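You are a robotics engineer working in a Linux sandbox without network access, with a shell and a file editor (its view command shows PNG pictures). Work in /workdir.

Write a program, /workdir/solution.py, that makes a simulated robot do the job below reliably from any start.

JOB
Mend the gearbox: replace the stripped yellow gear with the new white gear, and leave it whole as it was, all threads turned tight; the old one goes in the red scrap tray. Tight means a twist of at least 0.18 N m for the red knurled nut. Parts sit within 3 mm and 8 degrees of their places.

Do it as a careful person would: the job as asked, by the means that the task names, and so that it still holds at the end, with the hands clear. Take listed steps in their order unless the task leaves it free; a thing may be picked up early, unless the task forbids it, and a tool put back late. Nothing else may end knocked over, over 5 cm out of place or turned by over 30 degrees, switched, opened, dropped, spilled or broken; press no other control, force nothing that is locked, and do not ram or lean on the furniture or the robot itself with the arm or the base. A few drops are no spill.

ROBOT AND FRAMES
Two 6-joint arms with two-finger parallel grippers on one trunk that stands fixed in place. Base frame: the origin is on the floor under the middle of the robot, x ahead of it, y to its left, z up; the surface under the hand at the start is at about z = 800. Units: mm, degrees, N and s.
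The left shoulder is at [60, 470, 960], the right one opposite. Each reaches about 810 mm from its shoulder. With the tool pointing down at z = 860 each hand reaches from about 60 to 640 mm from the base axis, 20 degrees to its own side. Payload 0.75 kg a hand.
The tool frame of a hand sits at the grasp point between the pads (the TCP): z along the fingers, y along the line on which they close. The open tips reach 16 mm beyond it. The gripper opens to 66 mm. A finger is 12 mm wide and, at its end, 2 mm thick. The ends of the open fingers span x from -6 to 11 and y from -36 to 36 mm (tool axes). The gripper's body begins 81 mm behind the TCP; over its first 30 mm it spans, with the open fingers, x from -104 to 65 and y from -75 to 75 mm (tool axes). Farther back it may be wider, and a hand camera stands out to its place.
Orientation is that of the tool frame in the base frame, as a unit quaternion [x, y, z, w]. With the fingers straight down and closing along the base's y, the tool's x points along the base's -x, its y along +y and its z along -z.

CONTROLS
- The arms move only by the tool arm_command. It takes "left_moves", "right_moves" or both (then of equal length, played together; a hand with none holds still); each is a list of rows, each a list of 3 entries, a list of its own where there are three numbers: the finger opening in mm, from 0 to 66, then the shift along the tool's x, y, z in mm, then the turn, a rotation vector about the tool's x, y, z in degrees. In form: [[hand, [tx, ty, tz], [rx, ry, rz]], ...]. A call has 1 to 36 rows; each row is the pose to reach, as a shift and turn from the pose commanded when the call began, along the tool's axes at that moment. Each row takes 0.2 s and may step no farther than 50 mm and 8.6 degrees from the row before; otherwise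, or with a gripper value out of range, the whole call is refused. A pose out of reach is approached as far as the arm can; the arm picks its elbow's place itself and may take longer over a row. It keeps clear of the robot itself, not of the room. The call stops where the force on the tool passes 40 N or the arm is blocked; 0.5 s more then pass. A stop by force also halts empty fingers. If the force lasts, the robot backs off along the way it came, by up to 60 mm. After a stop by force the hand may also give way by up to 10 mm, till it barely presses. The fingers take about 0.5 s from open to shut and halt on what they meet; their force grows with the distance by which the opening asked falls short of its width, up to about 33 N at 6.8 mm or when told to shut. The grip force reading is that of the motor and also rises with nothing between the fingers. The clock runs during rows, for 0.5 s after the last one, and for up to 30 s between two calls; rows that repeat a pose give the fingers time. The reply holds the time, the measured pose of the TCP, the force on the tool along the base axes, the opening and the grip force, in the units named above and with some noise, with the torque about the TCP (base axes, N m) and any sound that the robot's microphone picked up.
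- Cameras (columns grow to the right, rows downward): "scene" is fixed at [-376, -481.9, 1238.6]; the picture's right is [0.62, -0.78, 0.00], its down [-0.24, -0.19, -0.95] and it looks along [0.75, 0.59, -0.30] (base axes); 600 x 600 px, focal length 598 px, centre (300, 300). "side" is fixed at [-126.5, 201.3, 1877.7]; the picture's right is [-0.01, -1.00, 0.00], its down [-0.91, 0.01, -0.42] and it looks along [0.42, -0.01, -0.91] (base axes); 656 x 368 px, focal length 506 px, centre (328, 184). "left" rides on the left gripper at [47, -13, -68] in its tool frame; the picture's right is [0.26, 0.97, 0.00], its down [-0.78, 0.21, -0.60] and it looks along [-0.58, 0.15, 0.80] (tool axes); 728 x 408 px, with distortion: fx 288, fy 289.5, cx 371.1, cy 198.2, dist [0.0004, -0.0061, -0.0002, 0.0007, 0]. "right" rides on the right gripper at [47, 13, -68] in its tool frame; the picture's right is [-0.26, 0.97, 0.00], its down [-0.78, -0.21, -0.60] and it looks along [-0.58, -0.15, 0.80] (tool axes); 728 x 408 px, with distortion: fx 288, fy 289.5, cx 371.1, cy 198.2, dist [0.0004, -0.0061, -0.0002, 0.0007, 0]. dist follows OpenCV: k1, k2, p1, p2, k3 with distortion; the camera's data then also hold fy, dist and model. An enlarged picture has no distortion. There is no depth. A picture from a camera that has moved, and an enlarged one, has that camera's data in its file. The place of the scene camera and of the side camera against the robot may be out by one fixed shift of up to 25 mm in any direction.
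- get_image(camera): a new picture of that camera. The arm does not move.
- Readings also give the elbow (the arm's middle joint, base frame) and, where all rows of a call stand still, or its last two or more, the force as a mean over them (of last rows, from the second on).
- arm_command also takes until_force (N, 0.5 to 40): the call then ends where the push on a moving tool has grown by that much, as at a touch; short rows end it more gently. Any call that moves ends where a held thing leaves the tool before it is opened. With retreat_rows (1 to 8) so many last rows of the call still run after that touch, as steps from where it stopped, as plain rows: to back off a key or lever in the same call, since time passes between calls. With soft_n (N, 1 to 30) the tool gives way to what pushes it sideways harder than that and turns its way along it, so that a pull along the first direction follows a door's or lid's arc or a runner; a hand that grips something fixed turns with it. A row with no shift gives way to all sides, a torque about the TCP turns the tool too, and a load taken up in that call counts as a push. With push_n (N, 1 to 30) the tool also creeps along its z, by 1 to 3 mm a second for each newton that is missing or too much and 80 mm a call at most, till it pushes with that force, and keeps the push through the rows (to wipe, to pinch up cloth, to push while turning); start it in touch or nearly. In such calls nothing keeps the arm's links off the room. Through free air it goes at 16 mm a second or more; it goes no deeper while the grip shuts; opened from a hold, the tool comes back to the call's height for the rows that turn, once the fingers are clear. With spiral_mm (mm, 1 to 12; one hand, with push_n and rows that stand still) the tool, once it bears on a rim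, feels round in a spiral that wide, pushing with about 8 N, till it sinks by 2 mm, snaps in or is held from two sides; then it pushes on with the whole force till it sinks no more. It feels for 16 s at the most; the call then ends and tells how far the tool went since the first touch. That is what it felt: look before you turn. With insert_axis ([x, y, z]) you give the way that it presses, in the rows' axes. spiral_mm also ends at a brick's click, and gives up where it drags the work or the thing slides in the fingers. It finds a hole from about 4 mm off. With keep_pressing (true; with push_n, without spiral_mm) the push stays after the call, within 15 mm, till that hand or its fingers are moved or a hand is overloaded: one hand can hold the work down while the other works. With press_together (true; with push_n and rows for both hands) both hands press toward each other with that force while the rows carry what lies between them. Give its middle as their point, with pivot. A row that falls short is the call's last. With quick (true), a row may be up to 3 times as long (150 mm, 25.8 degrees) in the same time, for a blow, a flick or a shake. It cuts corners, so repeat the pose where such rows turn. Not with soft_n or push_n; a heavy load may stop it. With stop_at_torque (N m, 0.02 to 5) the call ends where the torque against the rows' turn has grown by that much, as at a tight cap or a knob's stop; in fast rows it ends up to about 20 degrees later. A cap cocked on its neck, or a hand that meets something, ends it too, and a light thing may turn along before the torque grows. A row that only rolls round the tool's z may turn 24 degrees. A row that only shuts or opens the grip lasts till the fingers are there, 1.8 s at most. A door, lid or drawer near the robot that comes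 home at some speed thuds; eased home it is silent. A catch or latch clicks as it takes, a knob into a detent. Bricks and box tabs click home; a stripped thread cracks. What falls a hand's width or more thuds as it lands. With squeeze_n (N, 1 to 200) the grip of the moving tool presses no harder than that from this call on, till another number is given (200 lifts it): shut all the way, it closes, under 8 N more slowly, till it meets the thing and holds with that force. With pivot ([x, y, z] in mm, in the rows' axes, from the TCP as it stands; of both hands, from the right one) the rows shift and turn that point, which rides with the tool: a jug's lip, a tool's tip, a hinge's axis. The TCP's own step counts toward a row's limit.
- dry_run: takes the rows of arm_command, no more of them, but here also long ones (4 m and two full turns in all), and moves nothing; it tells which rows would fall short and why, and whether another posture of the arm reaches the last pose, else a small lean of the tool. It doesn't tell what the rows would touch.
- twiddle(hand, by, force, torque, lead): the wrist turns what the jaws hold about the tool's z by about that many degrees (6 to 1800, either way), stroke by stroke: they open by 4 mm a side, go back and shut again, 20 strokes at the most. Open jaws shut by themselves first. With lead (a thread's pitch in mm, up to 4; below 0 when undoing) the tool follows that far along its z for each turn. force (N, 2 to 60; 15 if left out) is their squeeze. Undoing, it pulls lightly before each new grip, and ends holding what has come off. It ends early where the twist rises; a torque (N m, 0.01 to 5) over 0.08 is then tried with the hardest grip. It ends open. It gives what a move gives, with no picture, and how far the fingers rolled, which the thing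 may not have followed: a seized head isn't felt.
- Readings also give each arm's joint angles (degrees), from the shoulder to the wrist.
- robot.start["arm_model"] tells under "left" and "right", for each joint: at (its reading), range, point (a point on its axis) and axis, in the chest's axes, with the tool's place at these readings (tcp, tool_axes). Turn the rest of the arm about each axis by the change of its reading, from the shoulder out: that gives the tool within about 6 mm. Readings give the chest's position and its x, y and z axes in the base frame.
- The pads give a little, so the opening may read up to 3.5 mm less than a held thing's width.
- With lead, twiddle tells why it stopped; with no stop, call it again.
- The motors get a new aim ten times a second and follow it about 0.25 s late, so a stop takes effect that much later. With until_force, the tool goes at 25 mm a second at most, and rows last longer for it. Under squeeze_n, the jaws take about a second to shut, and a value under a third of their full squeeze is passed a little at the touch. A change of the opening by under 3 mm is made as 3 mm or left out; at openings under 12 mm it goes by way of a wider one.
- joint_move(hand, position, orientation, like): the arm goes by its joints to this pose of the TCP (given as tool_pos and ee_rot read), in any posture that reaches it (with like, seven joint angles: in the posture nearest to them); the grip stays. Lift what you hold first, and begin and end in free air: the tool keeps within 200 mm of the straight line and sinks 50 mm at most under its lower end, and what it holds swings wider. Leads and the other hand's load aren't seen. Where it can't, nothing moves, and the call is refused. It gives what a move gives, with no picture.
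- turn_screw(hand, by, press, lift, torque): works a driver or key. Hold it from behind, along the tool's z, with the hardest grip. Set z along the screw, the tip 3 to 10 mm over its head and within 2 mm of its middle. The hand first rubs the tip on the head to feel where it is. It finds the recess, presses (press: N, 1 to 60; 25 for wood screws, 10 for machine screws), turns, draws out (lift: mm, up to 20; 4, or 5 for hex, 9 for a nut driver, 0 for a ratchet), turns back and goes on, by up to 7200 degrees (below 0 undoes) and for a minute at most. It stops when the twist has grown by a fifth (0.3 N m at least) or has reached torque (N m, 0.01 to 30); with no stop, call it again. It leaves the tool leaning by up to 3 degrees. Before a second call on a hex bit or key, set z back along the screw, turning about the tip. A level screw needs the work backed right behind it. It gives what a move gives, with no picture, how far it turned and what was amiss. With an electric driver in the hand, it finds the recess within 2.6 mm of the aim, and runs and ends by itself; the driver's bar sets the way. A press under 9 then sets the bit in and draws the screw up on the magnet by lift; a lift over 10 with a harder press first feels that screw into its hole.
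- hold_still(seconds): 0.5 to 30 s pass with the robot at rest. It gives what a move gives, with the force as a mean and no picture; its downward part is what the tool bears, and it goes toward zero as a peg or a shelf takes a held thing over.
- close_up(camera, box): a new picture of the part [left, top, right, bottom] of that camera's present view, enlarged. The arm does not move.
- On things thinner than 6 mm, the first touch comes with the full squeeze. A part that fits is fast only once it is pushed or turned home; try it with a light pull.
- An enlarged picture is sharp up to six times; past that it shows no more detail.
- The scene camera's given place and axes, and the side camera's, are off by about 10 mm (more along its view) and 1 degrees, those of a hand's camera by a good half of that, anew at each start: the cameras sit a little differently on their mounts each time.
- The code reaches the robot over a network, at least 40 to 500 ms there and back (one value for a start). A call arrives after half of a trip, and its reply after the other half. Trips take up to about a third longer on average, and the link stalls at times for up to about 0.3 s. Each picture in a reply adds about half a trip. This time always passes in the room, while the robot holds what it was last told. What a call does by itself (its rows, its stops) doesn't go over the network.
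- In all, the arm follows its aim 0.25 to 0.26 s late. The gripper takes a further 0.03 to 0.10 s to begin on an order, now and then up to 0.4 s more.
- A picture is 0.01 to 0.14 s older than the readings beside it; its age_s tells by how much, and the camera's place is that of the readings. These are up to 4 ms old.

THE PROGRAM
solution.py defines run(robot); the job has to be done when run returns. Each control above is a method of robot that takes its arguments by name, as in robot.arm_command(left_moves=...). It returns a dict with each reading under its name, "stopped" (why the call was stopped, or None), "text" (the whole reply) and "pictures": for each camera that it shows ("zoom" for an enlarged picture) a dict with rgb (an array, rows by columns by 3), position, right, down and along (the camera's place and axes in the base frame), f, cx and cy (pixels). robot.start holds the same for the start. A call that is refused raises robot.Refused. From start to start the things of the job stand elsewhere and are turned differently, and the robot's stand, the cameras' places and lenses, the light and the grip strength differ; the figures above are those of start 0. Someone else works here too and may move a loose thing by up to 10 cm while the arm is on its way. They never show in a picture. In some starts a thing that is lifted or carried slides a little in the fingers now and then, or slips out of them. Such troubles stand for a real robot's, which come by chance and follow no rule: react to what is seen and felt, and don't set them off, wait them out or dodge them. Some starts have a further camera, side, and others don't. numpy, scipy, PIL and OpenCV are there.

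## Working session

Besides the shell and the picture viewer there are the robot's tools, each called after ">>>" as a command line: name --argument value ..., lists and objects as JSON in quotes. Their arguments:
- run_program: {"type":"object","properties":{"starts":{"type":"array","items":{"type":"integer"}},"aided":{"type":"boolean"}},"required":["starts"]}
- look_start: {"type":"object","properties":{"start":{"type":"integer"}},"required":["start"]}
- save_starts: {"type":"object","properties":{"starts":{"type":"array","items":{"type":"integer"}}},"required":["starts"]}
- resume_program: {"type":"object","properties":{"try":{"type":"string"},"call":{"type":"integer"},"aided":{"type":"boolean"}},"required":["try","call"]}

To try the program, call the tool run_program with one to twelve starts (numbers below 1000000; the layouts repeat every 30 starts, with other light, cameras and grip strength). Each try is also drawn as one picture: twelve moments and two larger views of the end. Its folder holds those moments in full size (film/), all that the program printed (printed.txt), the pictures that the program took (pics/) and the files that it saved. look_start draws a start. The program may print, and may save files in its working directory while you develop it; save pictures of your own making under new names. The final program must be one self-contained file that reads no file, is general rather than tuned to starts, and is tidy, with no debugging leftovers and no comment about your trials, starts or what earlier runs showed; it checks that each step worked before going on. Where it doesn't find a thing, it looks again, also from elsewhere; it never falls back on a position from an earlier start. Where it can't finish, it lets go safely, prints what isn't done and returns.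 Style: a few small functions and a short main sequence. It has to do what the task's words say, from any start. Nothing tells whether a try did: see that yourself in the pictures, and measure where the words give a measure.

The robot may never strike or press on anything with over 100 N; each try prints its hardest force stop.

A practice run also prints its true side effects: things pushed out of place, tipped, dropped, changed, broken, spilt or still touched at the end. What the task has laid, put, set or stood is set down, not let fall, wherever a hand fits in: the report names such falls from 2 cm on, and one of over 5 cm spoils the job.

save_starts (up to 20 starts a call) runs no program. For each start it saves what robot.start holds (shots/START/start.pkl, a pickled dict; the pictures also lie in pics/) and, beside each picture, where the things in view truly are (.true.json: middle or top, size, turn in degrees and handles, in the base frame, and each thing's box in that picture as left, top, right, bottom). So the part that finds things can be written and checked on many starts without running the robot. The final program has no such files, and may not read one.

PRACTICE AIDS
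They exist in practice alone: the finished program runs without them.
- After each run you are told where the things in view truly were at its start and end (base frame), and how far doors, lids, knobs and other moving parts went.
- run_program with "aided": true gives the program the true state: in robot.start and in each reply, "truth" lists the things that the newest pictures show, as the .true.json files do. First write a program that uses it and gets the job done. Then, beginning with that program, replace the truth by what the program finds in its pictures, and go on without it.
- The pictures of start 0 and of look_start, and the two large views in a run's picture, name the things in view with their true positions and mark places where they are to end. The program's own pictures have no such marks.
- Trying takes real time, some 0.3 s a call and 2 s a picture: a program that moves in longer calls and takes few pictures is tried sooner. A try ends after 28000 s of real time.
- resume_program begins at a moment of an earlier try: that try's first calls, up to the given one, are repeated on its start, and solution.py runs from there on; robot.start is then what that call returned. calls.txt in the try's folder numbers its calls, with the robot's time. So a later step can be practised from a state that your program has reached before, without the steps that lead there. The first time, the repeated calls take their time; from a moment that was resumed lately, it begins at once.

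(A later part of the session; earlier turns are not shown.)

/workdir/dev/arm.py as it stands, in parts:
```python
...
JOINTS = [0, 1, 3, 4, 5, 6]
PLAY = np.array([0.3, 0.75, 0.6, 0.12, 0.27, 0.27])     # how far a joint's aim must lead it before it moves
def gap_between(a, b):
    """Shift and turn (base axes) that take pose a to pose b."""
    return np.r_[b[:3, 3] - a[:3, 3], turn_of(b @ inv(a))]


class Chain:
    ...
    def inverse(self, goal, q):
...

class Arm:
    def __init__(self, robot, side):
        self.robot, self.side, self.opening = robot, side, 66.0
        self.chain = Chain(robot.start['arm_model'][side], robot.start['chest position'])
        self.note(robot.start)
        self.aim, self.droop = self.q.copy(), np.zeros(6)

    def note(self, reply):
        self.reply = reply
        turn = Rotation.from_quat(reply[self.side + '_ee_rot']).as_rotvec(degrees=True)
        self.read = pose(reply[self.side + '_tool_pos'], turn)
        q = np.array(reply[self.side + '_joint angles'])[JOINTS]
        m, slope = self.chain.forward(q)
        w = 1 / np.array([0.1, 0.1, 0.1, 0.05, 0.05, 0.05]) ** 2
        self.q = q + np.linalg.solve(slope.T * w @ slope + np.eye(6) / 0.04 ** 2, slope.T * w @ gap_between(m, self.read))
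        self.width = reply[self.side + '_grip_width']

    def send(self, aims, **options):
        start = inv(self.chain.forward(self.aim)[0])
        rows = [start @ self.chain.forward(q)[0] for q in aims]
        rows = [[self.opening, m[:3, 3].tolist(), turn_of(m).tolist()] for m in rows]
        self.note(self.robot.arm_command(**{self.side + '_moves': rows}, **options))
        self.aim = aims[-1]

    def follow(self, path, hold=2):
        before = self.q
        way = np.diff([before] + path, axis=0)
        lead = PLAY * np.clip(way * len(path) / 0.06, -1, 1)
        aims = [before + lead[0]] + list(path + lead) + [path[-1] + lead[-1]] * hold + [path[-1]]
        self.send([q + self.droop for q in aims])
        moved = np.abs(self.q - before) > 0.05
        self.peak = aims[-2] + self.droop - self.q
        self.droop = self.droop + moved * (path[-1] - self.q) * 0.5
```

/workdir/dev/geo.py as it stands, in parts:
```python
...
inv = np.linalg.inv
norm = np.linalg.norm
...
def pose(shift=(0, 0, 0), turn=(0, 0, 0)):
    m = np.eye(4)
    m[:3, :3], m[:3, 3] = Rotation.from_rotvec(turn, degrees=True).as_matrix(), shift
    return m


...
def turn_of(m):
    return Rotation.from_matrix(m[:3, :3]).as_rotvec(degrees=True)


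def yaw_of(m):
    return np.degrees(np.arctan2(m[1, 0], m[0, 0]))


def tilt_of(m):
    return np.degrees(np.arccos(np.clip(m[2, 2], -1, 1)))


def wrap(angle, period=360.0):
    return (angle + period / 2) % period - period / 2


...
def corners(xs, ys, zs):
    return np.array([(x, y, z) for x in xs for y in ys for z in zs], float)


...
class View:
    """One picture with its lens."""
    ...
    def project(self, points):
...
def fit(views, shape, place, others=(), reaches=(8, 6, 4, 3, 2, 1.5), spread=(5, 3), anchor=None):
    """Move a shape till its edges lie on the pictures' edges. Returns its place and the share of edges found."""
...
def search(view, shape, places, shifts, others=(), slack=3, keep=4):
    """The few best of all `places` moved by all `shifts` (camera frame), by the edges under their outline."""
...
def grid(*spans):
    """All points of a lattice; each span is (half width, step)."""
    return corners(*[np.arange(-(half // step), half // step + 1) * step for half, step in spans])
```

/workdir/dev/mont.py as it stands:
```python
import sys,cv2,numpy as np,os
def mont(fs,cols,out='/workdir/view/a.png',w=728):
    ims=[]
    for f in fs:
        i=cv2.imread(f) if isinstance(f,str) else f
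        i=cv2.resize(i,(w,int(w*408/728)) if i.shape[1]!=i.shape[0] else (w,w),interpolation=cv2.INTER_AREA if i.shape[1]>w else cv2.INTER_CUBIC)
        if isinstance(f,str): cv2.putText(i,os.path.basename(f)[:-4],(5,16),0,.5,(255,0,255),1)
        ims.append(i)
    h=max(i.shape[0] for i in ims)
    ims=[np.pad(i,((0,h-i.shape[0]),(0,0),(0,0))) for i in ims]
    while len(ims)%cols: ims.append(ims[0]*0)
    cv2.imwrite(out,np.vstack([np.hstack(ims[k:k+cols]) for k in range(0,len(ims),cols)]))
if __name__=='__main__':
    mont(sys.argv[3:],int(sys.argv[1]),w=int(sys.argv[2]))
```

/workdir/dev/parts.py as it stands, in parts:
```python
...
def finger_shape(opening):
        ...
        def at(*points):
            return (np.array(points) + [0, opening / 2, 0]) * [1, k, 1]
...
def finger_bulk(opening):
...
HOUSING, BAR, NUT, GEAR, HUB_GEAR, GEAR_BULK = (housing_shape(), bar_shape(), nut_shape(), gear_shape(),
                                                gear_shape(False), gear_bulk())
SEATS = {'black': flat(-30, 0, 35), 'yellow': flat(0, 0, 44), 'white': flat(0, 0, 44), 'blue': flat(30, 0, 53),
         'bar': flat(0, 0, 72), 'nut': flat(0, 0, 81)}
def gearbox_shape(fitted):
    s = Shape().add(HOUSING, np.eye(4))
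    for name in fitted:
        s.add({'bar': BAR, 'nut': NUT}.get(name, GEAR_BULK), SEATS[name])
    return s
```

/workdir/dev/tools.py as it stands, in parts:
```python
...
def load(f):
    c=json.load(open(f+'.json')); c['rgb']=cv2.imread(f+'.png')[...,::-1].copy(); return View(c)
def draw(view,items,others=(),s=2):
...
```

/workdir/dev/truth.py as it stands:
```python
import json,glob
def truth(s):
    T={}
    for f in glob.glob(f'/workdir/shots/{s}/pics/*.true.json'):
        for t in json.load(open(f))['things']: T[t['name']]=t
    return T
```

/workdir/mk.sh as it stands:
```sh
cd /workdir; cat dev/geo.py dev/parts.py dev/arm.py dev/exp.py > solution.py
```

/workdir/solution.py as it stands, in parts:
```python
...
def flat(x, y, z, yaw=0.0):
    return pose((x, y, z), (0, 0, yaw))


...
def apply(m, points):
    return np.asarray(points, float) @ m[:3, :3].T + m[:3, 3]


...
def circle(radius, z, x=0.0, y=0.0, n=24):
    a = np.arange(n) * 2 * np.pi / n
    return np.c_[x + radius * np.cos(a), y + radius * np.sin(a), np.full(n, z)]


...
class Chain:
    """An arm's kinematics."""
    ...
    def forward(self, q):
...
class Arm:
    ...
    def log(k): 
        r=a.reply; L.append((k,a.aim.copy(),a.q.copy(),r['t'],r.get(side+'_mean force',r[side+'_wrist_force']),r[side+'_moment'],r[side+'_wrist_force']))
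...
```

>>> run_program --starts '[0,20]' --aided true

```text
start 0: the program ran to its end; ended at 292 s after 147 calls; force stops 0; side effects: none; picture: runs/012_start0/film.png
truly, at the start (base frame, mm): gearbox housing middle [392.0, -71.0, 854.0], turned -102.0 degrees; black gear middle [398.0, -41.0, 853.0], turned -102.0 degrees; white gear middle [316.0, 196.0, 818.0], turned 83.0 degrees; blue gear middle [386.0, -100.0, 871.0], turned -102.0 degrees; bridge bar middle [392.0, -71.0, 886.0], turned -102.0 degrees; red knurled nut middle [392.0, -71.0, 898.0], turned -102.0 degrees; stripped yellow gear middle [392.0, -71.0, 862.0], turned -102.0 degrees; scrap top [390.0, -239.0, 813.0], turned -90.0 degrees; plywood work board middle [372.0, 1.0, 804.0], turned -90.0 degrees; red scrap tray middle [390.0, -239.0, 820.0], turned -90.0 degrees; blue motor shaft middle [640.0, 114.0, 835.0], turned to 0.0 degrees (shut 0.0, open 360.0); blue turntable motor middle [657.0, 127.0, 817.0], turned 38.0 degrees; big cardboard offcut middle [595.0, 319.0, 802.0], turned -88.0 degrees; super glue tube middle [599.0, -298.0, 805.0], turned 118.0 degrees; black cross connector middle [628.0, -162.0, 810.0], turned -74.0 degrees; super glue tube cap middle [626.0, -284.0, 806.0], turned 118.0 degrees
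truly, at the end (base frame, mm): gearbox housing middle [392.0, -71.0, 854.0], turned -102.0 degrees; black gear middle [398.0, -41.0, 853.0], turned -102.0 degrees; white gear middle [316.0, 196.0, 818.0], turned 83.0 degrees; blue gear middle [386.0, -100.0, 871.0], turned -102.0 degrees; bridge bar middle [392.0, -71.0, 886.0], turned -102.0 degrees; red knurled nut middle [392.0, -71.0, 898.0], turned -102.0 degrees; stripped yellow gear middle [392.0, -71.0, 862.0], turned -102.0 degrees; scrap top [390.0, -239.0, 813.0], turned -90.0 degrees; plywood work board middle [372.0, 1.0, 804.0], turned -90.0 degrees; red scrap tray middle [390.0, -239.0, 820.0], turned -90.0 degrees; black cross connector middle [628.0, -162.0, 810.0], turned -74.0 degrees; blue motor shaft middle [640.0, 114.0, 835.0], turned to 0.0 degrees (shut 0.0, open 360.0); super glue tube middle [599.0, -298.0, 805.0], turned 118.0 degrees; cardboard disc middle [699.0, 1.0, 804.0], turned -90.0 degrees; blue turntable motor middle [657.0, 127.0, 817.0], turned 38.0 degrees; gearbox leaflet middle [371.0, 542.0, 933.0], turned -88.0 degrees
truly, parts that move: blue motor shaft turns from 0 (shut) to 360 (open) degrees: 0 at the start, 0 to 0 on the way, 0 at the end
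eye [ 48.83  14.06 -71.05] 0.9761904761904762
0 [397.16 -69.89 808.81] [-0.81 -2.19  0.05] 0.9166666666666666
-90 [396.81 -69.58 808.62] [-0.78 -1.86 -0.13] 0.9142857142857143
-45 [396.76 -69.79 809.19] [-0.78 -1.85 -0.05] 0.8865979381443299
45 [393.58 -68.73 810.2 ] [-0.02  0.37  0.24] 0.7947019867549668
90 [395.54 -69.08 809.96] [-0.43 -1.26 -0.01] 0.8070539419087137
135 [396.09 -69.43 810.07] [-0.61 -2.03 -0.04] 0.8121645796064401

start 20: the program ran to its end; ended at 331 s after 147 calls; force stops 0; side effects: none; picture: runs/012_start20/film.png
truly, at the start (base frame, mm): gearbox housing middle [391.0, 4.0, 854.0], turned -95.0 degrees; black gear middle [394.0, 33.0, 853.0], turned -95.0 degrees; white gear middle [415.0, 146.0, 818.0], turned -98.0 degrees; blue gear middle [389.0, -26.0, 871.0], turned -95.0 degrees; bridge bar middle [391.0, 4.0, 886.0], turned -95.0 degrees; red knurled nut middle [391.0, 4.0, 898.0], turned -95.0 degrees; stripped yellow gear middle [391.0, 4.0, 862.0], turned -95.0 degrees; scrap top [404.0, -190.0, 813.0], turned -89.0 degrees; plywood work board middle [380.0, 49.0, 804.0], turned -89.0 degrees; red scrap tray middle [404.0, -190.0, 820.0], turned -89.0 degrees; blue motor shaft middle [640.0, 164.0, 835.0], turned to 0.0 degrees (shut 0.0, open 360.0); super glue tube middle [599.0, -248.0, 805.0], turned 118.0 degrees; blue turntable motor middle [657.0, 178.0, 817.0], turned 38.0 degrees; black cross connector middle [628.0, -112.0, 810.0], turned -74.0 degrees; super glue tube cap middle [626.0, -234.0, 806.0], turned 118.0 degrees; cardboard disc middle [699.0, 51.0, 804.0], turned -90.0 degrees
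truly, at the end (base frame, mm): gearbox housing middle [391.0, 4.0, 854.0], turned -95.0 degrees; black gear middle [394.0, 33.0, 853.0], turned -95.0 degrees; white gear middle [415.0, 146.0, 818.0], turned -98.0 degrees; blue gear middle [389.0, -26.0, 871.0], turned -95.0 degrees; bridge bar middle [391.0, 4.0, 886.0], turned -95.0 degrees; red knurled nut middle [391.0, 4.0, 898.0], turned -95.0 degrees; stripped yellow gear middle [391.0, 4.0, 862.0], turned -95.0 degrees; scrap top [404.0, -190.0, 813.0], turned -89.0 degrees; plywood work board middle [380.0, 49.0, 804.0], turned -89.0 degrees; red scrap tray middle [404.0, -190.0, 820.0], turned -89.0 degrees; black cross connector middle [628.0, -112.0, 810.0], turned -74.0 degrees; cardboard disc middle [699.0, 51.0, 804.0], turned -90.0 degrees; blue turntable motor middle [657.0, 178.0, 817.0], turned 38.0 degrees; super glue tube middle [599.0, -248.0, 805.0], turned 118.0 degrees; super glue tube cap middle [626.0, -234.0, 806.0], turned 118.0 degrees; middle black plastic scrap middle [735.0, -238.0, 801.0], turned -115.0 degrees
truly, parts that move: blue motor shaft turns from 0 (shut) to 360 (open) degrees: 0 at the start, 0 to 0 on the way, 0 at the end
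eye [ 52.13 -15.89 -61.62] 0.9761904761904762
0 [397.1   13.13 806.88] [ 2.85 -0.87 -1.27] 0.8601134215500945
-90 [398.29  13.54 808.85] [ 3.   -1.45 -1.17] 0.8656716417910447
-45 [397.97  13.53 807.66] [ 2.92 -1.2  -1.08] 0.8769574944071589
45 [397.55  14.11 808.36] [ 3.07 -0.75 -0.82] 0.9166666666666666
90 [394.5   14.79 809.08] [ 2.54 -1.06 -0.6 ] 0.9023354564755839
135 [395.48  13.25 808.31] [ 2.92 -0.85 -0.86] 0.8967391304347826
```

```bash
cd /workdir; cat > dev/a2.py <<'E'
import pickle,sys,numpy as np
sys.path.insert(0,'/workdir')
from solution import *
for s in (0,20):
    L,cd=pickle.load(open(f'runs/012_start{s}/log.pkl','rb')); c=Chain.__new__(Chain); c.__dict__=cd
    K=np.array([l[0] for l in L]); A=np.array([l[1] for l in L]); Q=np.array([l[2] for l in L]); F=np.array([np.r_[l[4],l[5]] for l in L])
    J=c.forward(Q[0])[1]; JT=np.r_[J[:3]*180/np.pi/1000,J[3:]].T
    tau=F@JT.T; D=A-Q
    print('start',s,Q[0]); 
    for j in range(6):
        m=K<4; p=np.polyfit(tau[m,j],D[m,j],1); r=D[:,j]-np.polyval(p,tau[:,j])
        print(j,'deg/Nm,off',p,'tau range',tau[:,j].min().round(2),tau[:,j].max().round(2),'res',[r[K==k].std().round(3) for k in (0,3,4)],'sdD',D[:,j].std().round(2))
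    i=np.where(K==1)[0]; print('repeat dF',(F[i]-F[i-1]).std(0),(F[i+1]-F[i]).std(0),'dq',(Q[i+1]-Q[i-1]).std(0))
    m=K==4; print('roll only: q',Q[m].std(0),'tau',tau[m].std(0)); print(Q[m][:8]-Q[m][0]); print(F[m][:8])
E
python3 dev/a2.py
```

```text
start 0 [ 50.38  35.24  59.69  -0.06  85.68 -27.68]
0 deg/Nm,off [-0.97 -0.05] tau range -0.33 0.35 res [np.float64(0.126), np.float64(0.097), np.float64(0.091)] sdD 0.17
1 deg/Nm,off [-0.17 -0.57] tau range -1.37 1.76 res [np.float64(0.499), np.float64(0.36), np.float64(0.18)] sdD 0.42
2 deg/Nm,off [-0.1   0.47] tau range -3.02 3.02 res [np.float64(0.292), np.float64(0.212), np.float64(0.176)] sdD 0.28
3 deg/Nm,off [-0.1   0.03] tau range -0.15 0.18 res [np.float64(0.106), np.float64(0.087), np.float64(0.117)] sdD 0.11
4 deg/Nm,off [-0.06 -0.37] tau range -2.55 2.01 res [np.float64(0.217), np.float64(0.169), np.float64(0.174)] sdD 0.21
5 deg/Nm,off [-1.83  0.03] tau range -0.12 0.1 res [np.float64(0.151), np.float64(0.116), np.float64(0.263)] sdD 0.23
repeat dF [0.91 1.1  0.45 0.02 0.02 0.02] [0.29 0.33 0.22 0.03 0.02 0.02] dq [0.02 0.04 0.08 0.01 0.02 0.02]
roll only: q [0.02 0.11 0.16 0.12 0.2  0.24] tau [0.1  0.64 1.39 0.05 0.92 0.06]
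[[ 0.    0.    0.    0.    0.    0.  ]
 [ 0.01 -0.03  0.03  0.06  0.62 -0.55]
 [ 0.03 -0.05  0.04  0.05  0.08 -0.05]
 [ 0.03 -0.06  0.04  0.06  0.09 -0.64]
 [ 0.03 -0.07  0.04  0.06  0.09 -0.24]
 [ 0.05 -0.07  0.03  0.04  0.09 -0.33]
 [ 0.06 -0.11 -0.18  0.09  0.79 -0.32]
 [ 0.07 -0.12 -0.19  0.08  0.69 -0.53]]
[[ 7.28  8.23  1.37 -0.07  0.02  0.06]
 [-1.51 -2.07 -2.14  0.   -0.08 -0.04]
 [ 6.49  6.98  0.86 -0.03  0.1   0.05]
 [ 3.22  3.49 -0.77  0.01 -0.04 -0.09]
 [ 3.16  3.51 -0.49  0.04  0.    0.07]
 [ 4.46  5.29  0.73 -0.07  0.04 -0.1 ]
 [-3.39 -4.42 -2.6   0.01 -0.1   0.03]
 [ 0.76  1.18 -0.25 -0.05  0.07 -0.04]]
start 20 [ 54.59  55.8   21.57   0.19 103.16 -40.38]
0 deg/Nm,off [-0.9  -0.03] tau range -0.5 0.33 res [np.float64(0.126), np.float64(0.118), np.float64(0.081)] sdD 0.16
1 deg/Nm,off [-0.26 -1.51] tau range -1.53 1.73 res [np.float64(0.626), np.float64(0.408), np.float64(0.313)] sdD 0.59
2 deg/Nm,off [0.4  2.18] tau range -2.48 2.44 res [np.float64(0.988), np.float64(0.689), np.float64(0.863)] sdD 1.16
3 deg/Nm,off [0.06 0.01] tau range -0.22 0.15 res [np.float64(0.128), np.float64(0.061), np.float64(0.07)] sdD 0.11
4 deg/Nm,off [-0.3  -1.31] tau range -3.08 2.57 res [np.float64(0.607), np.float64(0.406), np.float64(0.39)] sdD 0.73
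5 deg/Nm,off [-1.37 -0.13] tau range -0.1 0.1 res [np.float64(0.131), np.float64(0.112), np.float64(0.244)] sdD 0.19
repeat dF [0.83 1.29 0.37 0.03 0.03 0.02] [0.37 0.38 0.23 0.02 0.02 0.03] dq [0.03 0.04 0.09 0.01 0.03 0.02]
roll only: q [0.03 0.26 0.89 0.07 0.54 0.22] tau [0.09 0.85 1.11 0.05 1.12 0.07]
[[ 0.    0.    0.    0.    0.    0.  ]
 [ 0.01  0.34 -2.16  0.01  1.16 -0.71]
 [ 0.03  0.32 -2.12 -0.15  1.15 -0.31]
 [ 0.04 -0.13  0.08 -0.01 -0.31 -0.57]
 [ 0.03 -0.   -0.24  0.04  0.04 -0.2 ]
 [ 0.04  0.06 -0.36  0.01  0.35 -0.57]
 [ 0.04 -0.17  0.09  0.03 -0.35 -0.29]
 [ 0.05 -0.04  0.04  0.   -0.07 -0.69]]
[[ 3.42 -4.36 -0.54  0.05  0.03 -0.08]
 [-2.17  3.   -0.97  0.07  0.06  0.08]
 [ 0.38  0.59  0.07 -0.02  0.03 -0.1 ]
 [ 3.27 -4.85  0.45  0.07  0.08  0.03]
 [ 1.73 -2.26 -1.29 -0.03 -0.02 -0.04]
 [-0.52  0.39 -1.37  0.09  0.02  0.06]
 [ 7.34 -9.95  1.7   0.06  0.01 -0.07]
 [ 1.51 -2.39 -0.93 -0.05  0.    0.05]]
```

```bash
cd /workdir
cat > dev/lay.py <<'E'
from tools import *
from truth import truth
ims=[]
for s in range(30):
    T=truth(s); im=np.full((170,300,3),255,np.uint8)
    P=lambda p:np.int32([150-np.array(p)[...,1]*.3,170-(np.array(p)[...,0]-130)*.3]).T
    def rect(n,a,b,c):
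        if n in T:
            t=T[n]; cv2.fillPoly(im,[P(apply(flat(*t['centre'],t['yaw']),[(a,b,0),(-a,b,0),(-a,-b,0),(a,-b,0)]))],c)
    rect('plywood work board',300,100,(170,210,235)); rect('gearbox housing',85,40,(160,120,60)); rect('red scrap tray',50,55,(60,60,220))
    for n,t in T.items():
        if not any(k in n for k in ('gear ','board','tray','scrap','bar','nut','housing',' gear')): cv2.circle(im,tuple(P(t['centre']).tolist()),int(max(t.get('size',[9])[:2])*.15),(150,150,150),1)
    cv2.circle(im,tuple(P(T['white gear']['centre']).tolist()),7,(0,0,0),2)
    for k in (1,-1): cv2.circle(im,tuple(P((60,470*k)).tolist()),int(570*.3),(0,160,0),1)
    cv2.putText(im,str(s),(2,14),0,.5,(0,0,0),1); ims.append(im)
cv2.imwrite('/workdir/view/a.png',np.vstack([np.hstack(ims[k:k+5]) for k in range(0,30,5)]))
E
cd dev; python3 lay.py
```

```text
(no output)
```

View /workdir/view/a.png

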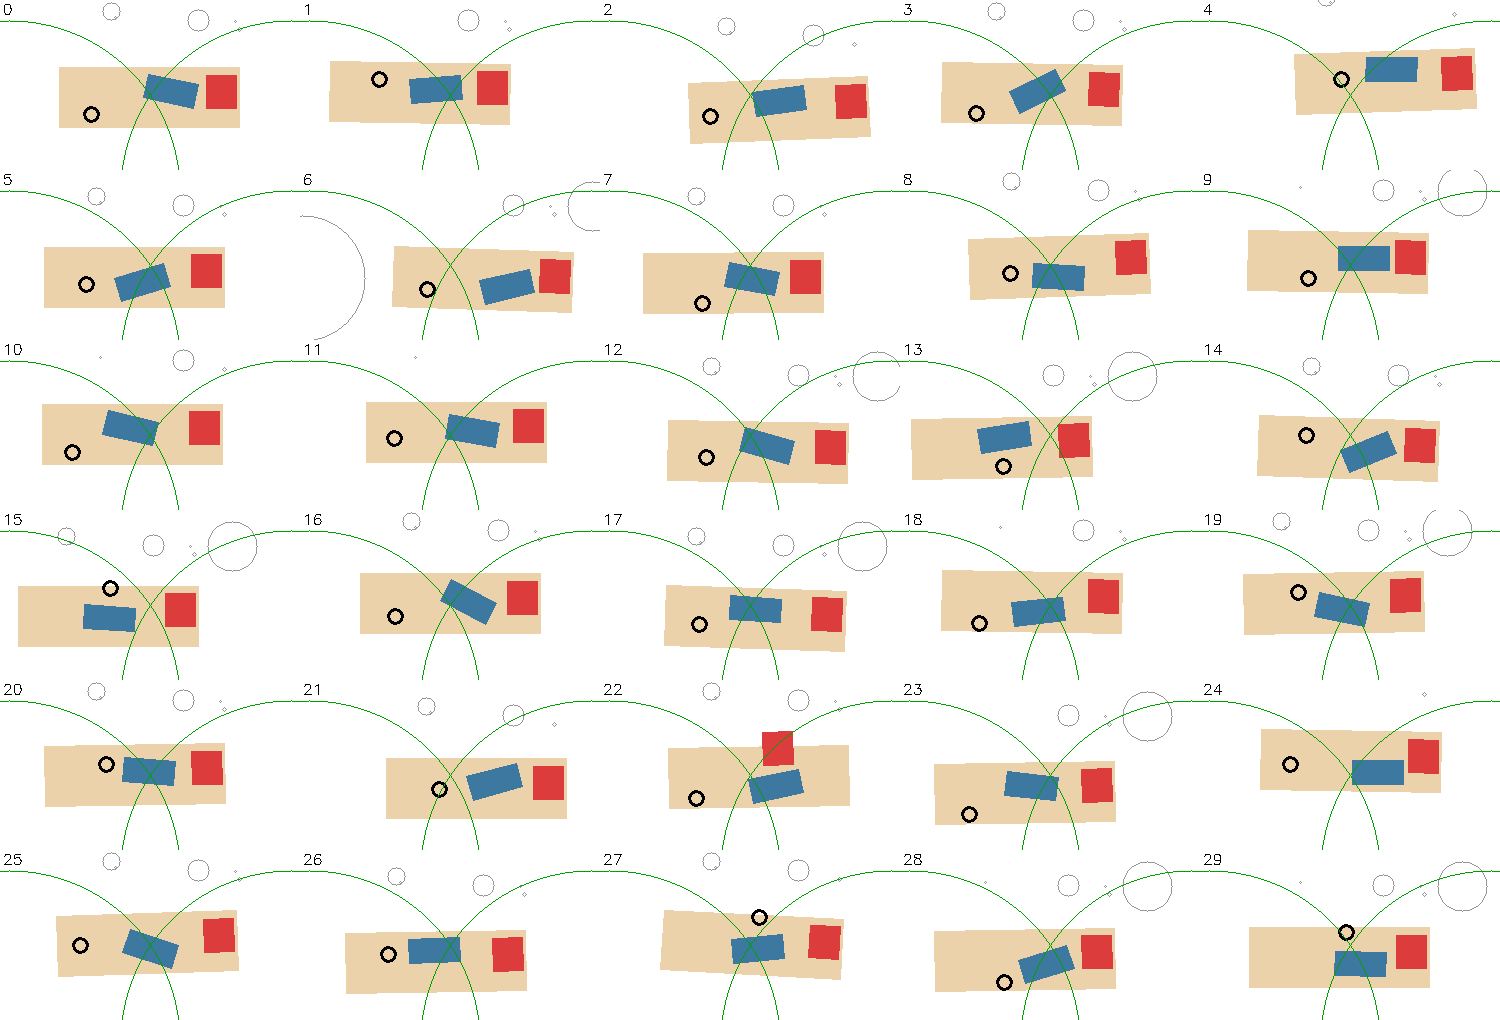

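```bash
cd /workdir; python3 - <<'E'
s=open('dev/arm.py').read()
s=s[:s.index("class Arm:")]
s+='''class Arm:
    """One arm. Its joints have play and droop; its wrist leans against what the motors read."""

    def __init__(self, robot, side):
        self.robot, self.side, self.opening = robot, side, 66.0
        self.chain = Chain(robot.start['arm_model'][side], robot.start['chest position'])
        self.shoulder = self.chain.points[0]
        self.lean, self.droop, self.trust = np.zeros(3), np.zeros(6), 0.0
        self.note(robot.start)
        self.aim = self.q.copy()

    def note(self, reply):
        self.reply, self.width = reply, reply[self.side + '_grip_width']
        turn = Rotation.from_quat(reply[self.side + '_ee_rot']).as_rotvec(degrees=True)
        self.read = pose(reply[self.side + '_tool_pos'], turn)
        q = np.array(reply[self.side + '_joint angles'])[JOINTS]
        m, slope = self.chain.forward(q)
        w = 1 / np.repeat([0.1, 0.05], 3) ** 2
        self.q = q + np.linalg.solve(slope.T * w @ slope + np.eye(6) / 0.04 ** 2,
                                     slope.T * w @ gap_between(m, self.read))

    def heading(self, m):
        """The arm's own axes (out, across, up) when its hand is at m."""
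        x, y, _ = m[:3, 3] - self.shoulder
        return flat(0, 0, 0, np.degrees(np.arctan2(y, x)))[:3, :3]

    def leaned(self, m, sign):
        return pose(m[:3, 3]) @ pose(turn=sign * self.heading(m) @ self.lean) @ pose(turn=turn_of(m))

    @property
    def tool(self):
        return self.leaned(self.read, 1)

    def command(self, rows, **options):
        self.note(self.robot.arm_command(**{self.side + '_moves': rows}, **options))
        return self.reply['stopped']

    def resync(self):
        """After a call that shifted the aim by itself."""
        self.aim, self.trust = self.q + self.droop, 0.0

    def send(self, aims, **options):
        for k in range(0, len(aims), 36):
            start = inv(self.chain.forward(self.aim)[0])
            rows = [start @ self.chain.forward(q)[0] for q in aims[k:k + 36]]
            self.aim = aims[k:k + 36][-1]
            if self.command([[self.opening, m[:3, 3].tolist(), turn_of(m).tolist()] for m in rows], **options):
                self.resync()
                return False
        return True

    def path_to(self, goal, step):
        """Joint angles along the straight way to a pose; the roll goes round the side that its joint allows."""
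        goal, start = self.leaned(goal, -1), self.chain.forward(self.q)[0]
        end = self.chain.inverse(goal, self.q)
        roll = wrap(end[5]) - self.q[5]
        way = gap_between(start, goal @ flat(0, 0, 0, -roll))
        n = int(max(1, norm(way[:3]) / step, (norm(way[3:]) + abs(roll)) / 6.5) + 1)
        path = [self.q]
        for k in np.arange(1, n + 1) / n:
            m = pose(start[:3, 3] + k * way[:3], k * way[3:]) @ pose(turn=turn_of(start)) @ flat(0, 0, 0, k * roll)
            path.append(self.chain.inverse(m, path[-1]))
        return np.array(path)

    def move(self, goal, step=25.0, free=True, **options):
        path = self.path_to(goal, step)
        way = np.diff(path, axis=0)
        lead = PLAY * np.clip(way * len(way) / 0.06, -1, 1)
        aims = [path[0] + lead[0], *(path[1:] + lead), *[path[-1] + lead[-1]] * 2, path[-1]]
        done = self.send([q + self.droop for q in aims], **options)
        if done and free:
            self.trust = min(self.trust * np.exp(-np.abs(path[-1] - path[0])[:3].max() / 15) + 1, 3)
            self.droop += (np.abs(self.q - path[0]) > 0.05) * (path[-1] - self.q) / (self.trust + 0.25)
        return done

    def settle(self, goal, within=1.0, tries=5):
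        for _ in range(tries):
            self.move(goal, 8)
            if norm(gap_between(self.tool, goal)[:3] * [1, 1, 0.6]) < within:
                break

    def grip(self, opening, **options):
        self.opening = opening
        self.command([[opening, [0, 0, 0], [0, 0, 0]]] * 2, **options)

    def roll(self, angle, step=20.0, **options):
        n = int(np.ceil(abs(angle) / step))
        self.aim = self.aim + [0, 0, 0, 0, 0, angle]
        return self.command([[self.opening, [0, 0, 0], [0, 0, angle * k / n]] for k in range(1, n + 1)], **options)
'''
open('dev/arm.py','w').write(s)
E
cat > dev/exp.py <<'E'
import pickle
np.set_printoptions(suppress=True,precision=2,linewidth=200)
DOWN=pose(turn=(0,180,0))
def upright(x,y,z,yaw): return flat(x,y,z,yaw)@DOWN
def up(d): return pose((0,0,d))
def calib(a):
    v=View(a.robot.start['pictures'][a.side]); M=inv(v.place)@a.read; F=finger_shape(66)
    best=max((fit([v],F,m,spread=(8,.3)) for m in search(v,F,[M],grid((14,1.4),(10,1.4),(16,2)))),key=lambda f:f[1])
    a.eye=inv(best[0])
def pic(a):
    r=a.robot.get_image(camera=a.side); a.last=r; v=View(r['pictures'][a.side]); v.at=a.tool@a.eye; v.width=a.width; v.eye=a.eye; return v
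def zoom(a,v,pts,pad=15):
    px=v.project(apply(inv(v.at),pts)); lo=px.min(0)-pad; hi=px.max(0)+pad
    box=np.r_[lo.clip(0,v.size-20),hi.clip(20,v.size)]
    return View(a.robot.close_up(camera=a.side,box=[int(b) for b in box])['pictures']['zoom'])
def fing(a): return [(finger_bulk(a.width),inv(a.eye),1.5)]
def T(r,name):
    t=[t for t in r['truth'] if name in t['name']]
    return t[0] if t else None
def TT(a,*names): return [(t['centre'],t['yaw'],t['tilt']) if t else None for t in (T(a.last,n) for n in names)]
def find(a,v,S,guess,half=16,yaws=(-3,0,3),others=(),z=None,spread=(10,4)):
    M=inv(v.at)@guess; oth=fing(a)+[(s,inv(v.at)@m,1) for s,m in others]
    sh=grid((half,max(1,half/8)),(half,max(1,half/8)),(6,3))@M[:3,:3].T
    c=search(v,S,[M@flat(0,0,0,y) for y in yaws],sh,oth,keep=6,slack=2)
    M,s=max((fit([v]+([z] if z else []),S,m,oth,spread=spread,reaches=(6,4,3,2,1.5)) for m in c),key=lambda f:f[1])
    return v.at@M,s
def level(a,v,H,gain=1):
    t=np.degrees(np.cross(H[:3,2],[0,0,1]))*gain; M=inv(v.at)@H
    a.lean=a.lean+a.heading(a.read).T@t; H=a.tool@a.eye@M
    return flat(*H[:3,3],yaw_of(H))
def box(a,H,fitted,half=4,gain=.5,others=()):
    v=pic(a); H1,s=find(a,v,gearbox_shape(fitted),H,half,others=others); H2=level(a,v,H1,gain)
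    print('  box',H2[:3,3],'%.2f'%yaw_of(H2),'tilt %.2f share %.2f'%(tilt_of(H1),s)); KEEP.append((v,H1,None)); return H2
KEEP=[]
SH={'nut':(NUT,14,(0,)),'bar':(BAR,80,(-2,0,2)),'blue':(HUB_GEAR,23,(0,2.5,5,7.5)),'yellow':(GEAR,23,np.arange(0,30,2.5)),'white':(GEAR,23,np.arange(0,30,2.5))}
def part(a,name,P,half=4,others=()):
    S,r,yaws=SH[name]; v=pic(a); z=zoom(a,v,apply(P,S.edges[:,:3]),25) if name!='bar' else None
    P1,s=find(a,v,S,P,half,yaws,others,z); KEEP.append((v,P1,z))
    print('  part',name,(inv(P)@P1)[:3,3],'tilt %.1f share %.2f'%(tilt_of(P1),s),TT(a,name if name!='bar' else 'bridge','housing')); return P1
def FM(a): return np.r_[a.reply[a.side+'_wrist_force'],a.reply[a.side+'_moment'][2]]
def take(a,name,P,grasp,w,lift):
    a.opening=w; a.move(up(35)@P@grasp); a.settle(up(22)@P@grasp,1.5); a.move(P@grasp,6); print(' take',name,gap_between(a.tool,P@grasp))
    a.grip(0); held=inv(a.tool)@P; w0=a.width; a.move(up(lift)@a.tool,5); print('  lifted',w0,a.width,FM(a),a.reply['stopped'])
    return inv(a.tool)@part(a,name,a.tool@held,3)
def put(a,name,held,P,w,z=940):
    g=P@inv(held); h=a.tool; a.move(up(max(0,z-h[2,3]))@h); a.move(up(z-g[2,3])@g); a.move(up(15)@g); a.move(up(-4)@g,4,free=False); print(' put',name,gap_between(a.tool,g),FM(a),a.reply['stopped'])
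    a.grip(w); P=a.tool@held; a.move(up(35)@a.tool,10); P=part(a,name,flat(*P[:3,3],yaw_of(P))); a.move(up(z-a.tool[2,3])@a.tool); return flat(*P[:3,3],yaw_of(P))
def run(robot):
    t=T(robot.start,'housing'); x,y,_=t['centre']; yaw=t['yaw']; side='right'
    a=Arm(robot,side); b=Arm(robot,'left'); calib(a)
    b.move(upright(230,360,1130,0))
    H=flat(x,y,809,yaw); G=flat(0,0,0,180)@DOWN; F=['black','yellow','blue','bar','nut']
    a.opening=50; LOOK=up(135)@G@pose((15,0,0))
    a.move(H@LOOK); H=box(a,H,F,16,1); a.move(H@up(120)@G); H=box(a,H,F)
    a.opening=38; a.settle(H@up(100.5)@G)
    for k in range(8):
        a.roll(130 if k==0 else 320,23); a.grip(0); a.roll(-320,23) if k else a.roll(-260); 
        if k==0: a.grip(38); a.roll(-2); a.aim[5]+=0
        else: a.grip(38)
        if k==0: a.roll(-140-a.q[5])
    print(a.q)
    a.roll(-27-a.q[5]); a.grip(0); a.move(up(30)@a.tool,5); held=inv(a.tool)@part(a,'nut',a.tool@DOWN@up(-14),3); F.remove('nut')
    N=put(a,'nut',held,flat(330,-360,800,yaw_of(a.tool@held)),45)
    a.move(H@LOOK); H=box(a,H,F)
    held=take(a,'bar',H@SEATS['bar'],up(17)@G,40,30); F.remove('bar')
    B=put(a,'bar',held,flat(430,-420,800,-90),45)
    a.opening=66
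    for r in (0,-60,-90):
        a.move(H@up(125)@G@flat(0,0,0,r)@pose((20,0,0))); H=box(a,H,F); zoom(a,KEEP[-1][0],apply(H,corners((-75,75),(-10,10),(50,90))))
    a.move(H@LOOK); H=box(a,H,F)
    held=take(a,'blue',H@SEATS['blue'],up(16.5)@G,58,45); F.remove('blue')
    U=put(a,'blue',held,flat(310,-170,809,yaw_of(a.tool@held)),58)
    a.move(H@LOOK); H=box(a,H,F)
    held=take(a,'yellow',H@SEATS['yellow'],up(16.5)@G,58,65); F.remove('yellow')
    Y=put(a,'yellow',held,flat(390,-239,813,yaw_of(a.tool@held)),58)
    a.opening=66
    for r,tl in ((0,0),(-90,0),(-90,-25)):
        a.move(H@up(110)@G@flat(0,0,0,r)@pose(turn=(0,tl,0))@pose((20,0,-15))); H=box(a,H,F)
        for x in (-50,15,50): zoom(a,KEEP[-1][0],apply(H,corners((x-24,x+24),(-10,10),(50,90))))
    for v,_,z in KEEP:
        for u in (v,z):
            if u: u.smooth=None
    pickle.dump([(v.__dict__,m,z and z.__dict__) for v,m,z in KEEP],open('keep.pkl','wb'))
E
python3 - <<'E'
s=open('/workdir/dev/exp.py').read()
i=s.index("    for k in range(8):"); j=s.index("    print(a.q)")
s=s[:i]+"""    for k in range(9):
        a.roll(140-a.q[5],23); a.grip(0); a.roll(-280,23); a.grip(38)
"""+s[j:]
open('/workdir/dev/exp.py','w').write(s)
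E
sh mk.sh; python3 -c "import solution"
```

```text
(no output)
```

>>> run_program --starts '[0]' --aided true

```text
start 0: the program ran to its end; ended at 247 s after 138 calls; force stops 0; side effects: none; picture: runs/013_start0/film.png
truly, at the start (base frame, mm): gearbox housing middle [392.0, -71.0, 854.0], turned -102.0 degrees; black gear middle [398.0, -41.0, 853.0], turned -102.0 degrees; white gear middle [316.0, 196.0, 818.0], turned 83.0 degrees; blue gear middle [386.0, -100.0, 871.0], turned -102.0 degrees; bridge bar middle [392.0, -71.0, 886.0], turned -102.0 degrees; red knurled nut middle [392.0, -71.0, 898.0], turned -102.0 degrees; stripped yellow gear middle [392.0, -71.0, 862.0], turned -102.0 degrees; scrap top [390.0, -239.0, 813.0], turned -90.0 degrees; plywood work board middle [372.0, 1.0, 804.0], turned -90.0 degrees; red scrap tray middle [390.0, -239.0, 820.0], turned -90.0 degrees; blue motor shaft middle [640.0, 114.0, 835.0], turned to 0.0 degrees (shut 0.0, open 360.0); blue turntable motor middle [657.0, 127.0, 817.0], turned 38.0 degrees; big cardboard offcut middle [595.0, 319.0, 802.0], turned -88.0 degrees; super glue tube middle [599.0, -298.0, 805.0], turned 118.0 degrees; black cross connector middle [628.0, -162.0, 810.0], turned -74.0 degrees; super glue tube cap middle [626.0, -284.0, 806.0], turned 118.0 degrees
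truly, at the end (base frame, mm): gearbox housing middle [393.0, -70.0, 854.0], turned -102.0 degrees; black gear middle [399.0, -41.0, 853.0], turned -102.0 degrees; white gear middle [316.0, 196.0, 818.0], turned 83.0 degrees; blue gear middle [311.0, -171.0, 818.0], turned -102.0 degrees; bridge bar middle [431.0, -417.0, 804.0], turned -91.0 degrees; red knurled nut middle [333.0, -360.0, 808.0], turned -119.0 degrees; stripped yellow gear middle [392.0, -235.0, 822.0], turned -102.0 degrees; scrap top [388.0, -241.0, 813.0], turned -89.0 degrees; plywood work board middle [372.0, 2.0, 804.0], turned -90.0 degrees; red scrap tray middle [388.0, -241.0, 820.0], turned -89.0 degrees; black cross connector middle [628.0, -162.0, 810.0], turned -74.0 degrees; blue motor shaft middle [640.0, 114.0, 835.0], turned to 0.0 degrees (shut 0.0, open 360.0); super glue tube middle [599.0, -298.0, 805.0], turned 118.0 degrees; cardboard disc middle [699.0, 1.0, 804.0], turned -90.0 degrees; super glue tube cap middle [626.0, -284.0, 806.0], turned 118.0 degrees; blue turntable motor middle [657.0, 127.0, 817.0], turned 38.0 degrees
truly, parts that move: blue motor shaft turns from 0 (shut) to 360 (open) degrees: 0 at the start, 0 to 0 on the way, 0 at the end; top drawer unit drawer slides from 0 (shut) to 455 (open) mm: 0 at the start, 0 to 0 on the way, 0 at the end; multimeter dial turns from -48 (shut) to 48 (open) degrees: -48 at the start, -48 to -48 on the way, -48 at the end
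  box [391.89 -68.25 809.61] -101.98 tilt 2.24 share 0.93
  box [392.1  -67.43 809.7 ] -101.78 tilt 0.27 share 0.90
[  51.09   35.81   64.8    -1.98   78.3  -139.91]
  part nut [ 0.34 -0.55 -3.27] tilt 1.8 share 0.66 [([394.0, -69.0, 935.0], -119.0, 0), ([393.0, -71.0, 854.0], -102.0, 0)]
 put nut [-2.66 -2.1   0.88 -0.1   0.06 -0.03] [-1.2   0.    5.2  -0.01] None
  part nut [-1.92  0.78  1.39] tilt 0.7 share 0.83 [([333.0, -360.0, 808.0], -119.0, 0), ([393.0, -71.0, 854.0], -102.0, 0)]
  box [392.96 -68.19 809.96] -101.75 tilt 0.87 share 0.94
 take bar [ 1.26  0.91  2.16  0.33 -0.5   0.01]
  lifted 21.4 21.4 [ 1.7   2.3  -2.5   0.02] None
  part bar [-0.43 -0.76  0.21] tilt 1.6 share 0.95 [([393.0, -70.0, 913.0], -102.0, 0), ([393.0, -71.0, 854.0], -102.0, 0)]
 put bar [-0.78 -3.21 -1.39 -0.36 -0.   -0.24] [-3.6   1.1   9.4  -0.07] None
  part bar [ 0.77  3.88 -0.6 ] tilt 1.2 share 0.93 [([431.0, -417.0, 804.0], -91.0, 0), ([393.0, -71.0, 854.0], -102.0, 0)]
  box [393.33 -66.23 809.35] -101.82 tilt 0.63 share 0.90
  box [392.87 -67.38 809.55] -102.11 tilt 0.26 share 0.83
  box [392.83 -66.82 810.44] -102.03 tilt 0.49 share 0.92
  box [393.15 -65.95 809.29] -102.06 tilt 0.41 share 0.94
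 take blue [ 2.19  0.91  0.59  0.29 -0.24 -0.05]
  lifted 43.4 43.4 [3.7  3.9  0.6  0.01] None
  part blue [ 4.07 -1.25  3.83] tilt 0.7 share 0.80 [([387.0, -100.0, 917.0], -102.0, 0), ([393.0, -71.0, 854.0], -102.0, 0)]
 put blue [ 0.44 -0.72 -3.93 -0.13  0.08 -0.42] [-2.7 -3.2 11.7  0.1] None
  part blue [ 0.44 -3.88  1.68] tilt 0.2 share 0.88 [([311.0, -171.0, 818.0], -102.0, 0), ([393.0, -70.0, 854.0], -102.0, 0)]
  box [392.98 -65.98 809.49] -102.04 tilt 0.24 share 0.95
 take yellow [ 2.18  1.02  1.29  0.16 -0.22  0.13]
  lifted 43.4 43.4 [ 1.4   0.6  -0.5  -0.03] None
  part yellow [ 3.33 -0.83  3.42] tilt 0.7 share 0.78 [([393.0, -69.0, 928.0], -101.0, 0), ([393.0, -70.0, 854.0], -102.0, 0)]
 put yellow [-1.57 -3.63 -3.73 -0.5   0.21 -0.16] [0.8  1.1  9.8  0.01] None
  part yellow [-0.5  -3.05  1.84] tilt 0.8 share 0.82 [([392.0, -235.0, 822.0], -102.0, 0), ([393.0, -70.0, 854.0], -102.0, 0)]
  box [392.84 -65.57 809.38] -101.91 tilt 0.14 share 0.91
  box [392.42 -66.19 810.09] -102.04 tilt 0.19 share 0.94
  box [391.27 -67.12 807.05] -102.39 tilt 0.65 share 0.86
```

```bash
cd /workdir; cat >> dev/tools.py <<'E'
def kept(run):
    def mk(d):
        if not d: return None
        v=View.__new__(View); v.__dict__=d; v.smooth=cv2.GaussianBlur(np.sqrt(v.rgb.astype(np.float32)+8),(0,0),.8); return v
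    return [(mk(a),m,mk(z)) for a,m,z in pickle.load(open(glob.glob(f'/workdir/runs/{run}*/keep.pkl')[0],'rb'))]
E
cat > dev/b1.py <<'E'
from tools import *
exec(open('/workdir/dev/parts.py').read())
K=kept('013')
def d(i,S,z=True):
    v,m,zz=K[i]; return draw(zz if z else v,[(S,inv(v.at)@m)],[(finger_bulk(v.width),inv(v.eye),1.5)])
mont([d(2,NUT),d(5,BAR,0),d(11,HUB_GEAR,0),d(11,HUB_GEAR),d(14,GEAR),d(12,HUB_GEAR)],2,w=800)
E
cd dev; python3 b1.py; ls ../runs/013_start0/pics/*.png | tail -22 | xargs -n1 basename | tr '\n' ' '
```

```text
106_right.png 117_right.png 118_zoom.png 126_right.png 127_zoom.png 131_right.png 140_right.png 141_zoom.png 149_right.png 150_zoom.png 153_right.png 154_zoom.png 156_zoom.png 157_zoom.png 159_right.png 160_zoom.png 161_zoom.png 162_zoom.png 164_right.png 165_zoom.png 166_zoom.png 167_zoom.png 
```

View /workdir/view/a.png

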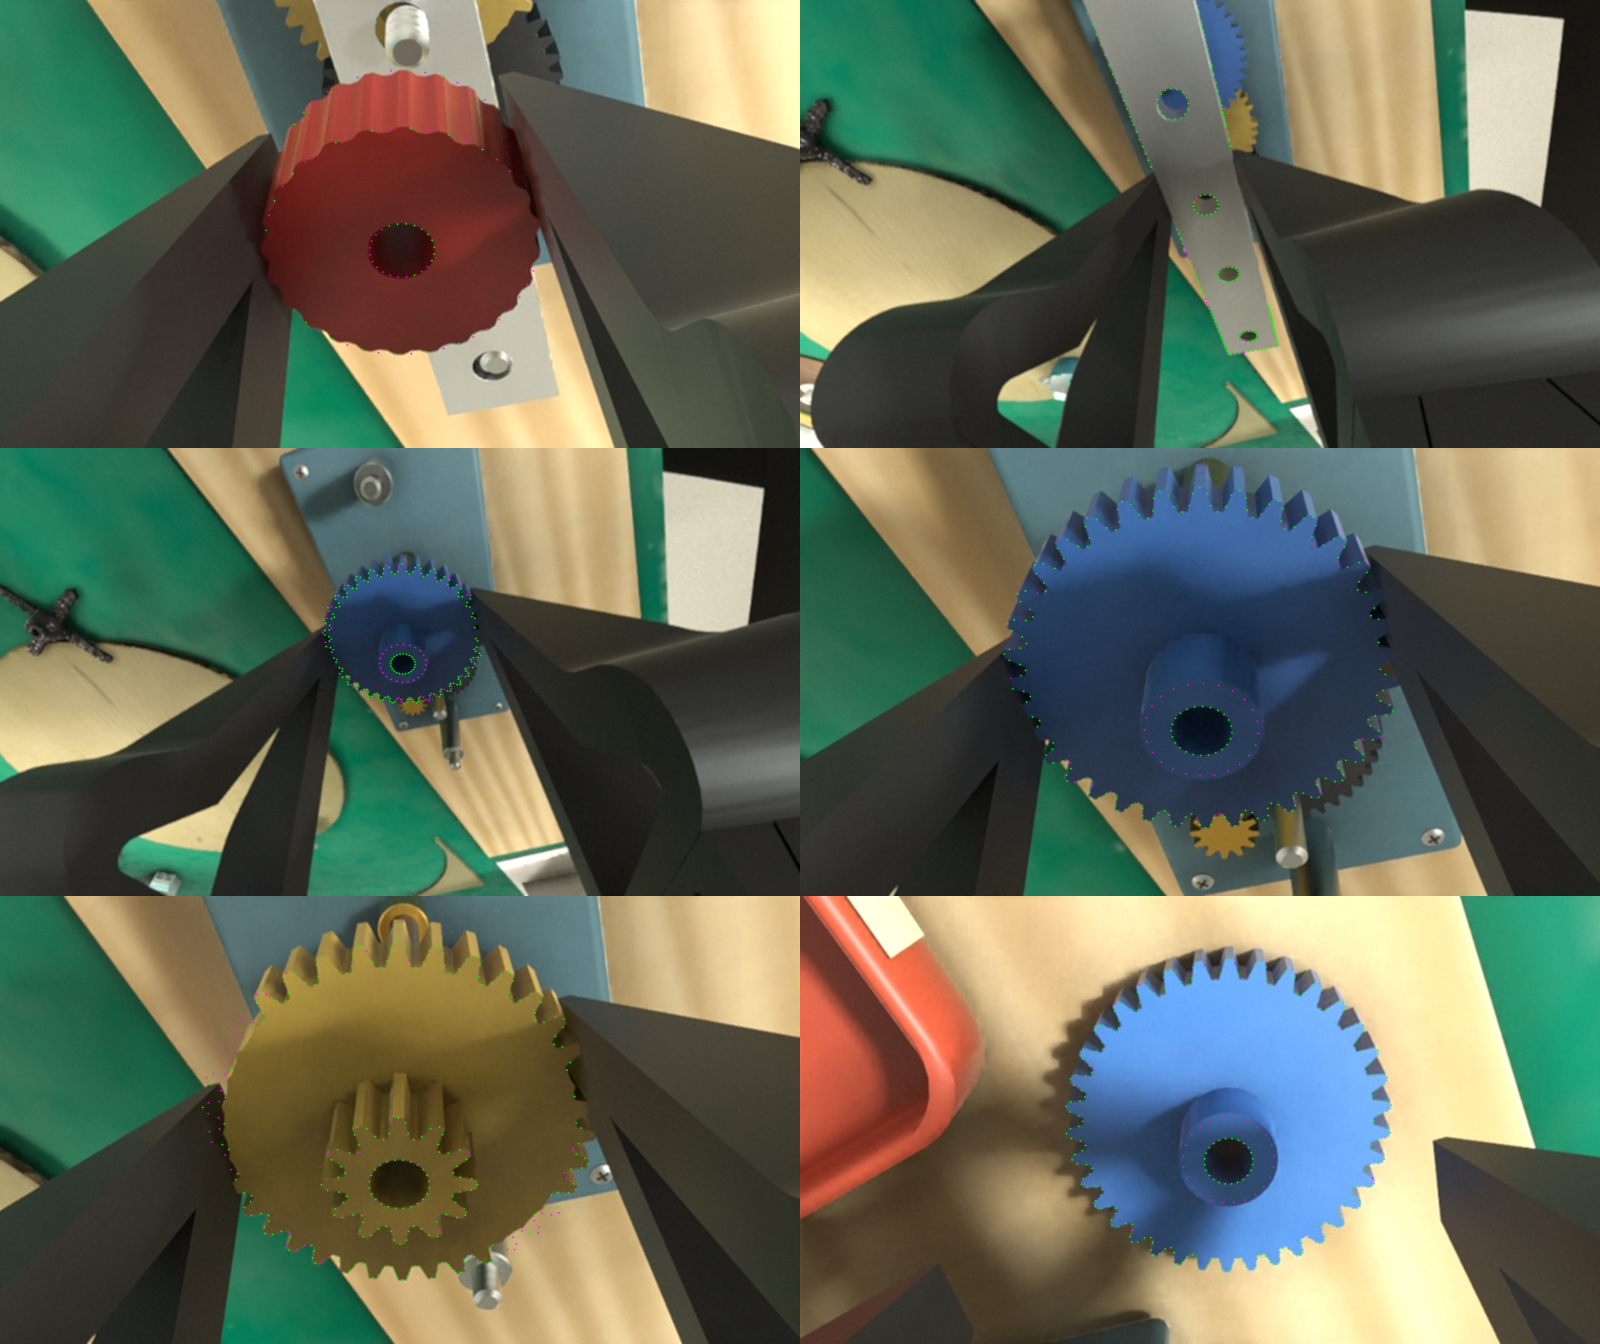

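```bash
cd /workdir; P=runs/013_start0/pics; python3 dev/mont.py 2 760 $P/153_right.png $P/159_right.png $P/164_right.png $P/165_zoom.png $P/166_zoom.png $P/167_zoom.png
```

```text
(no output)
```

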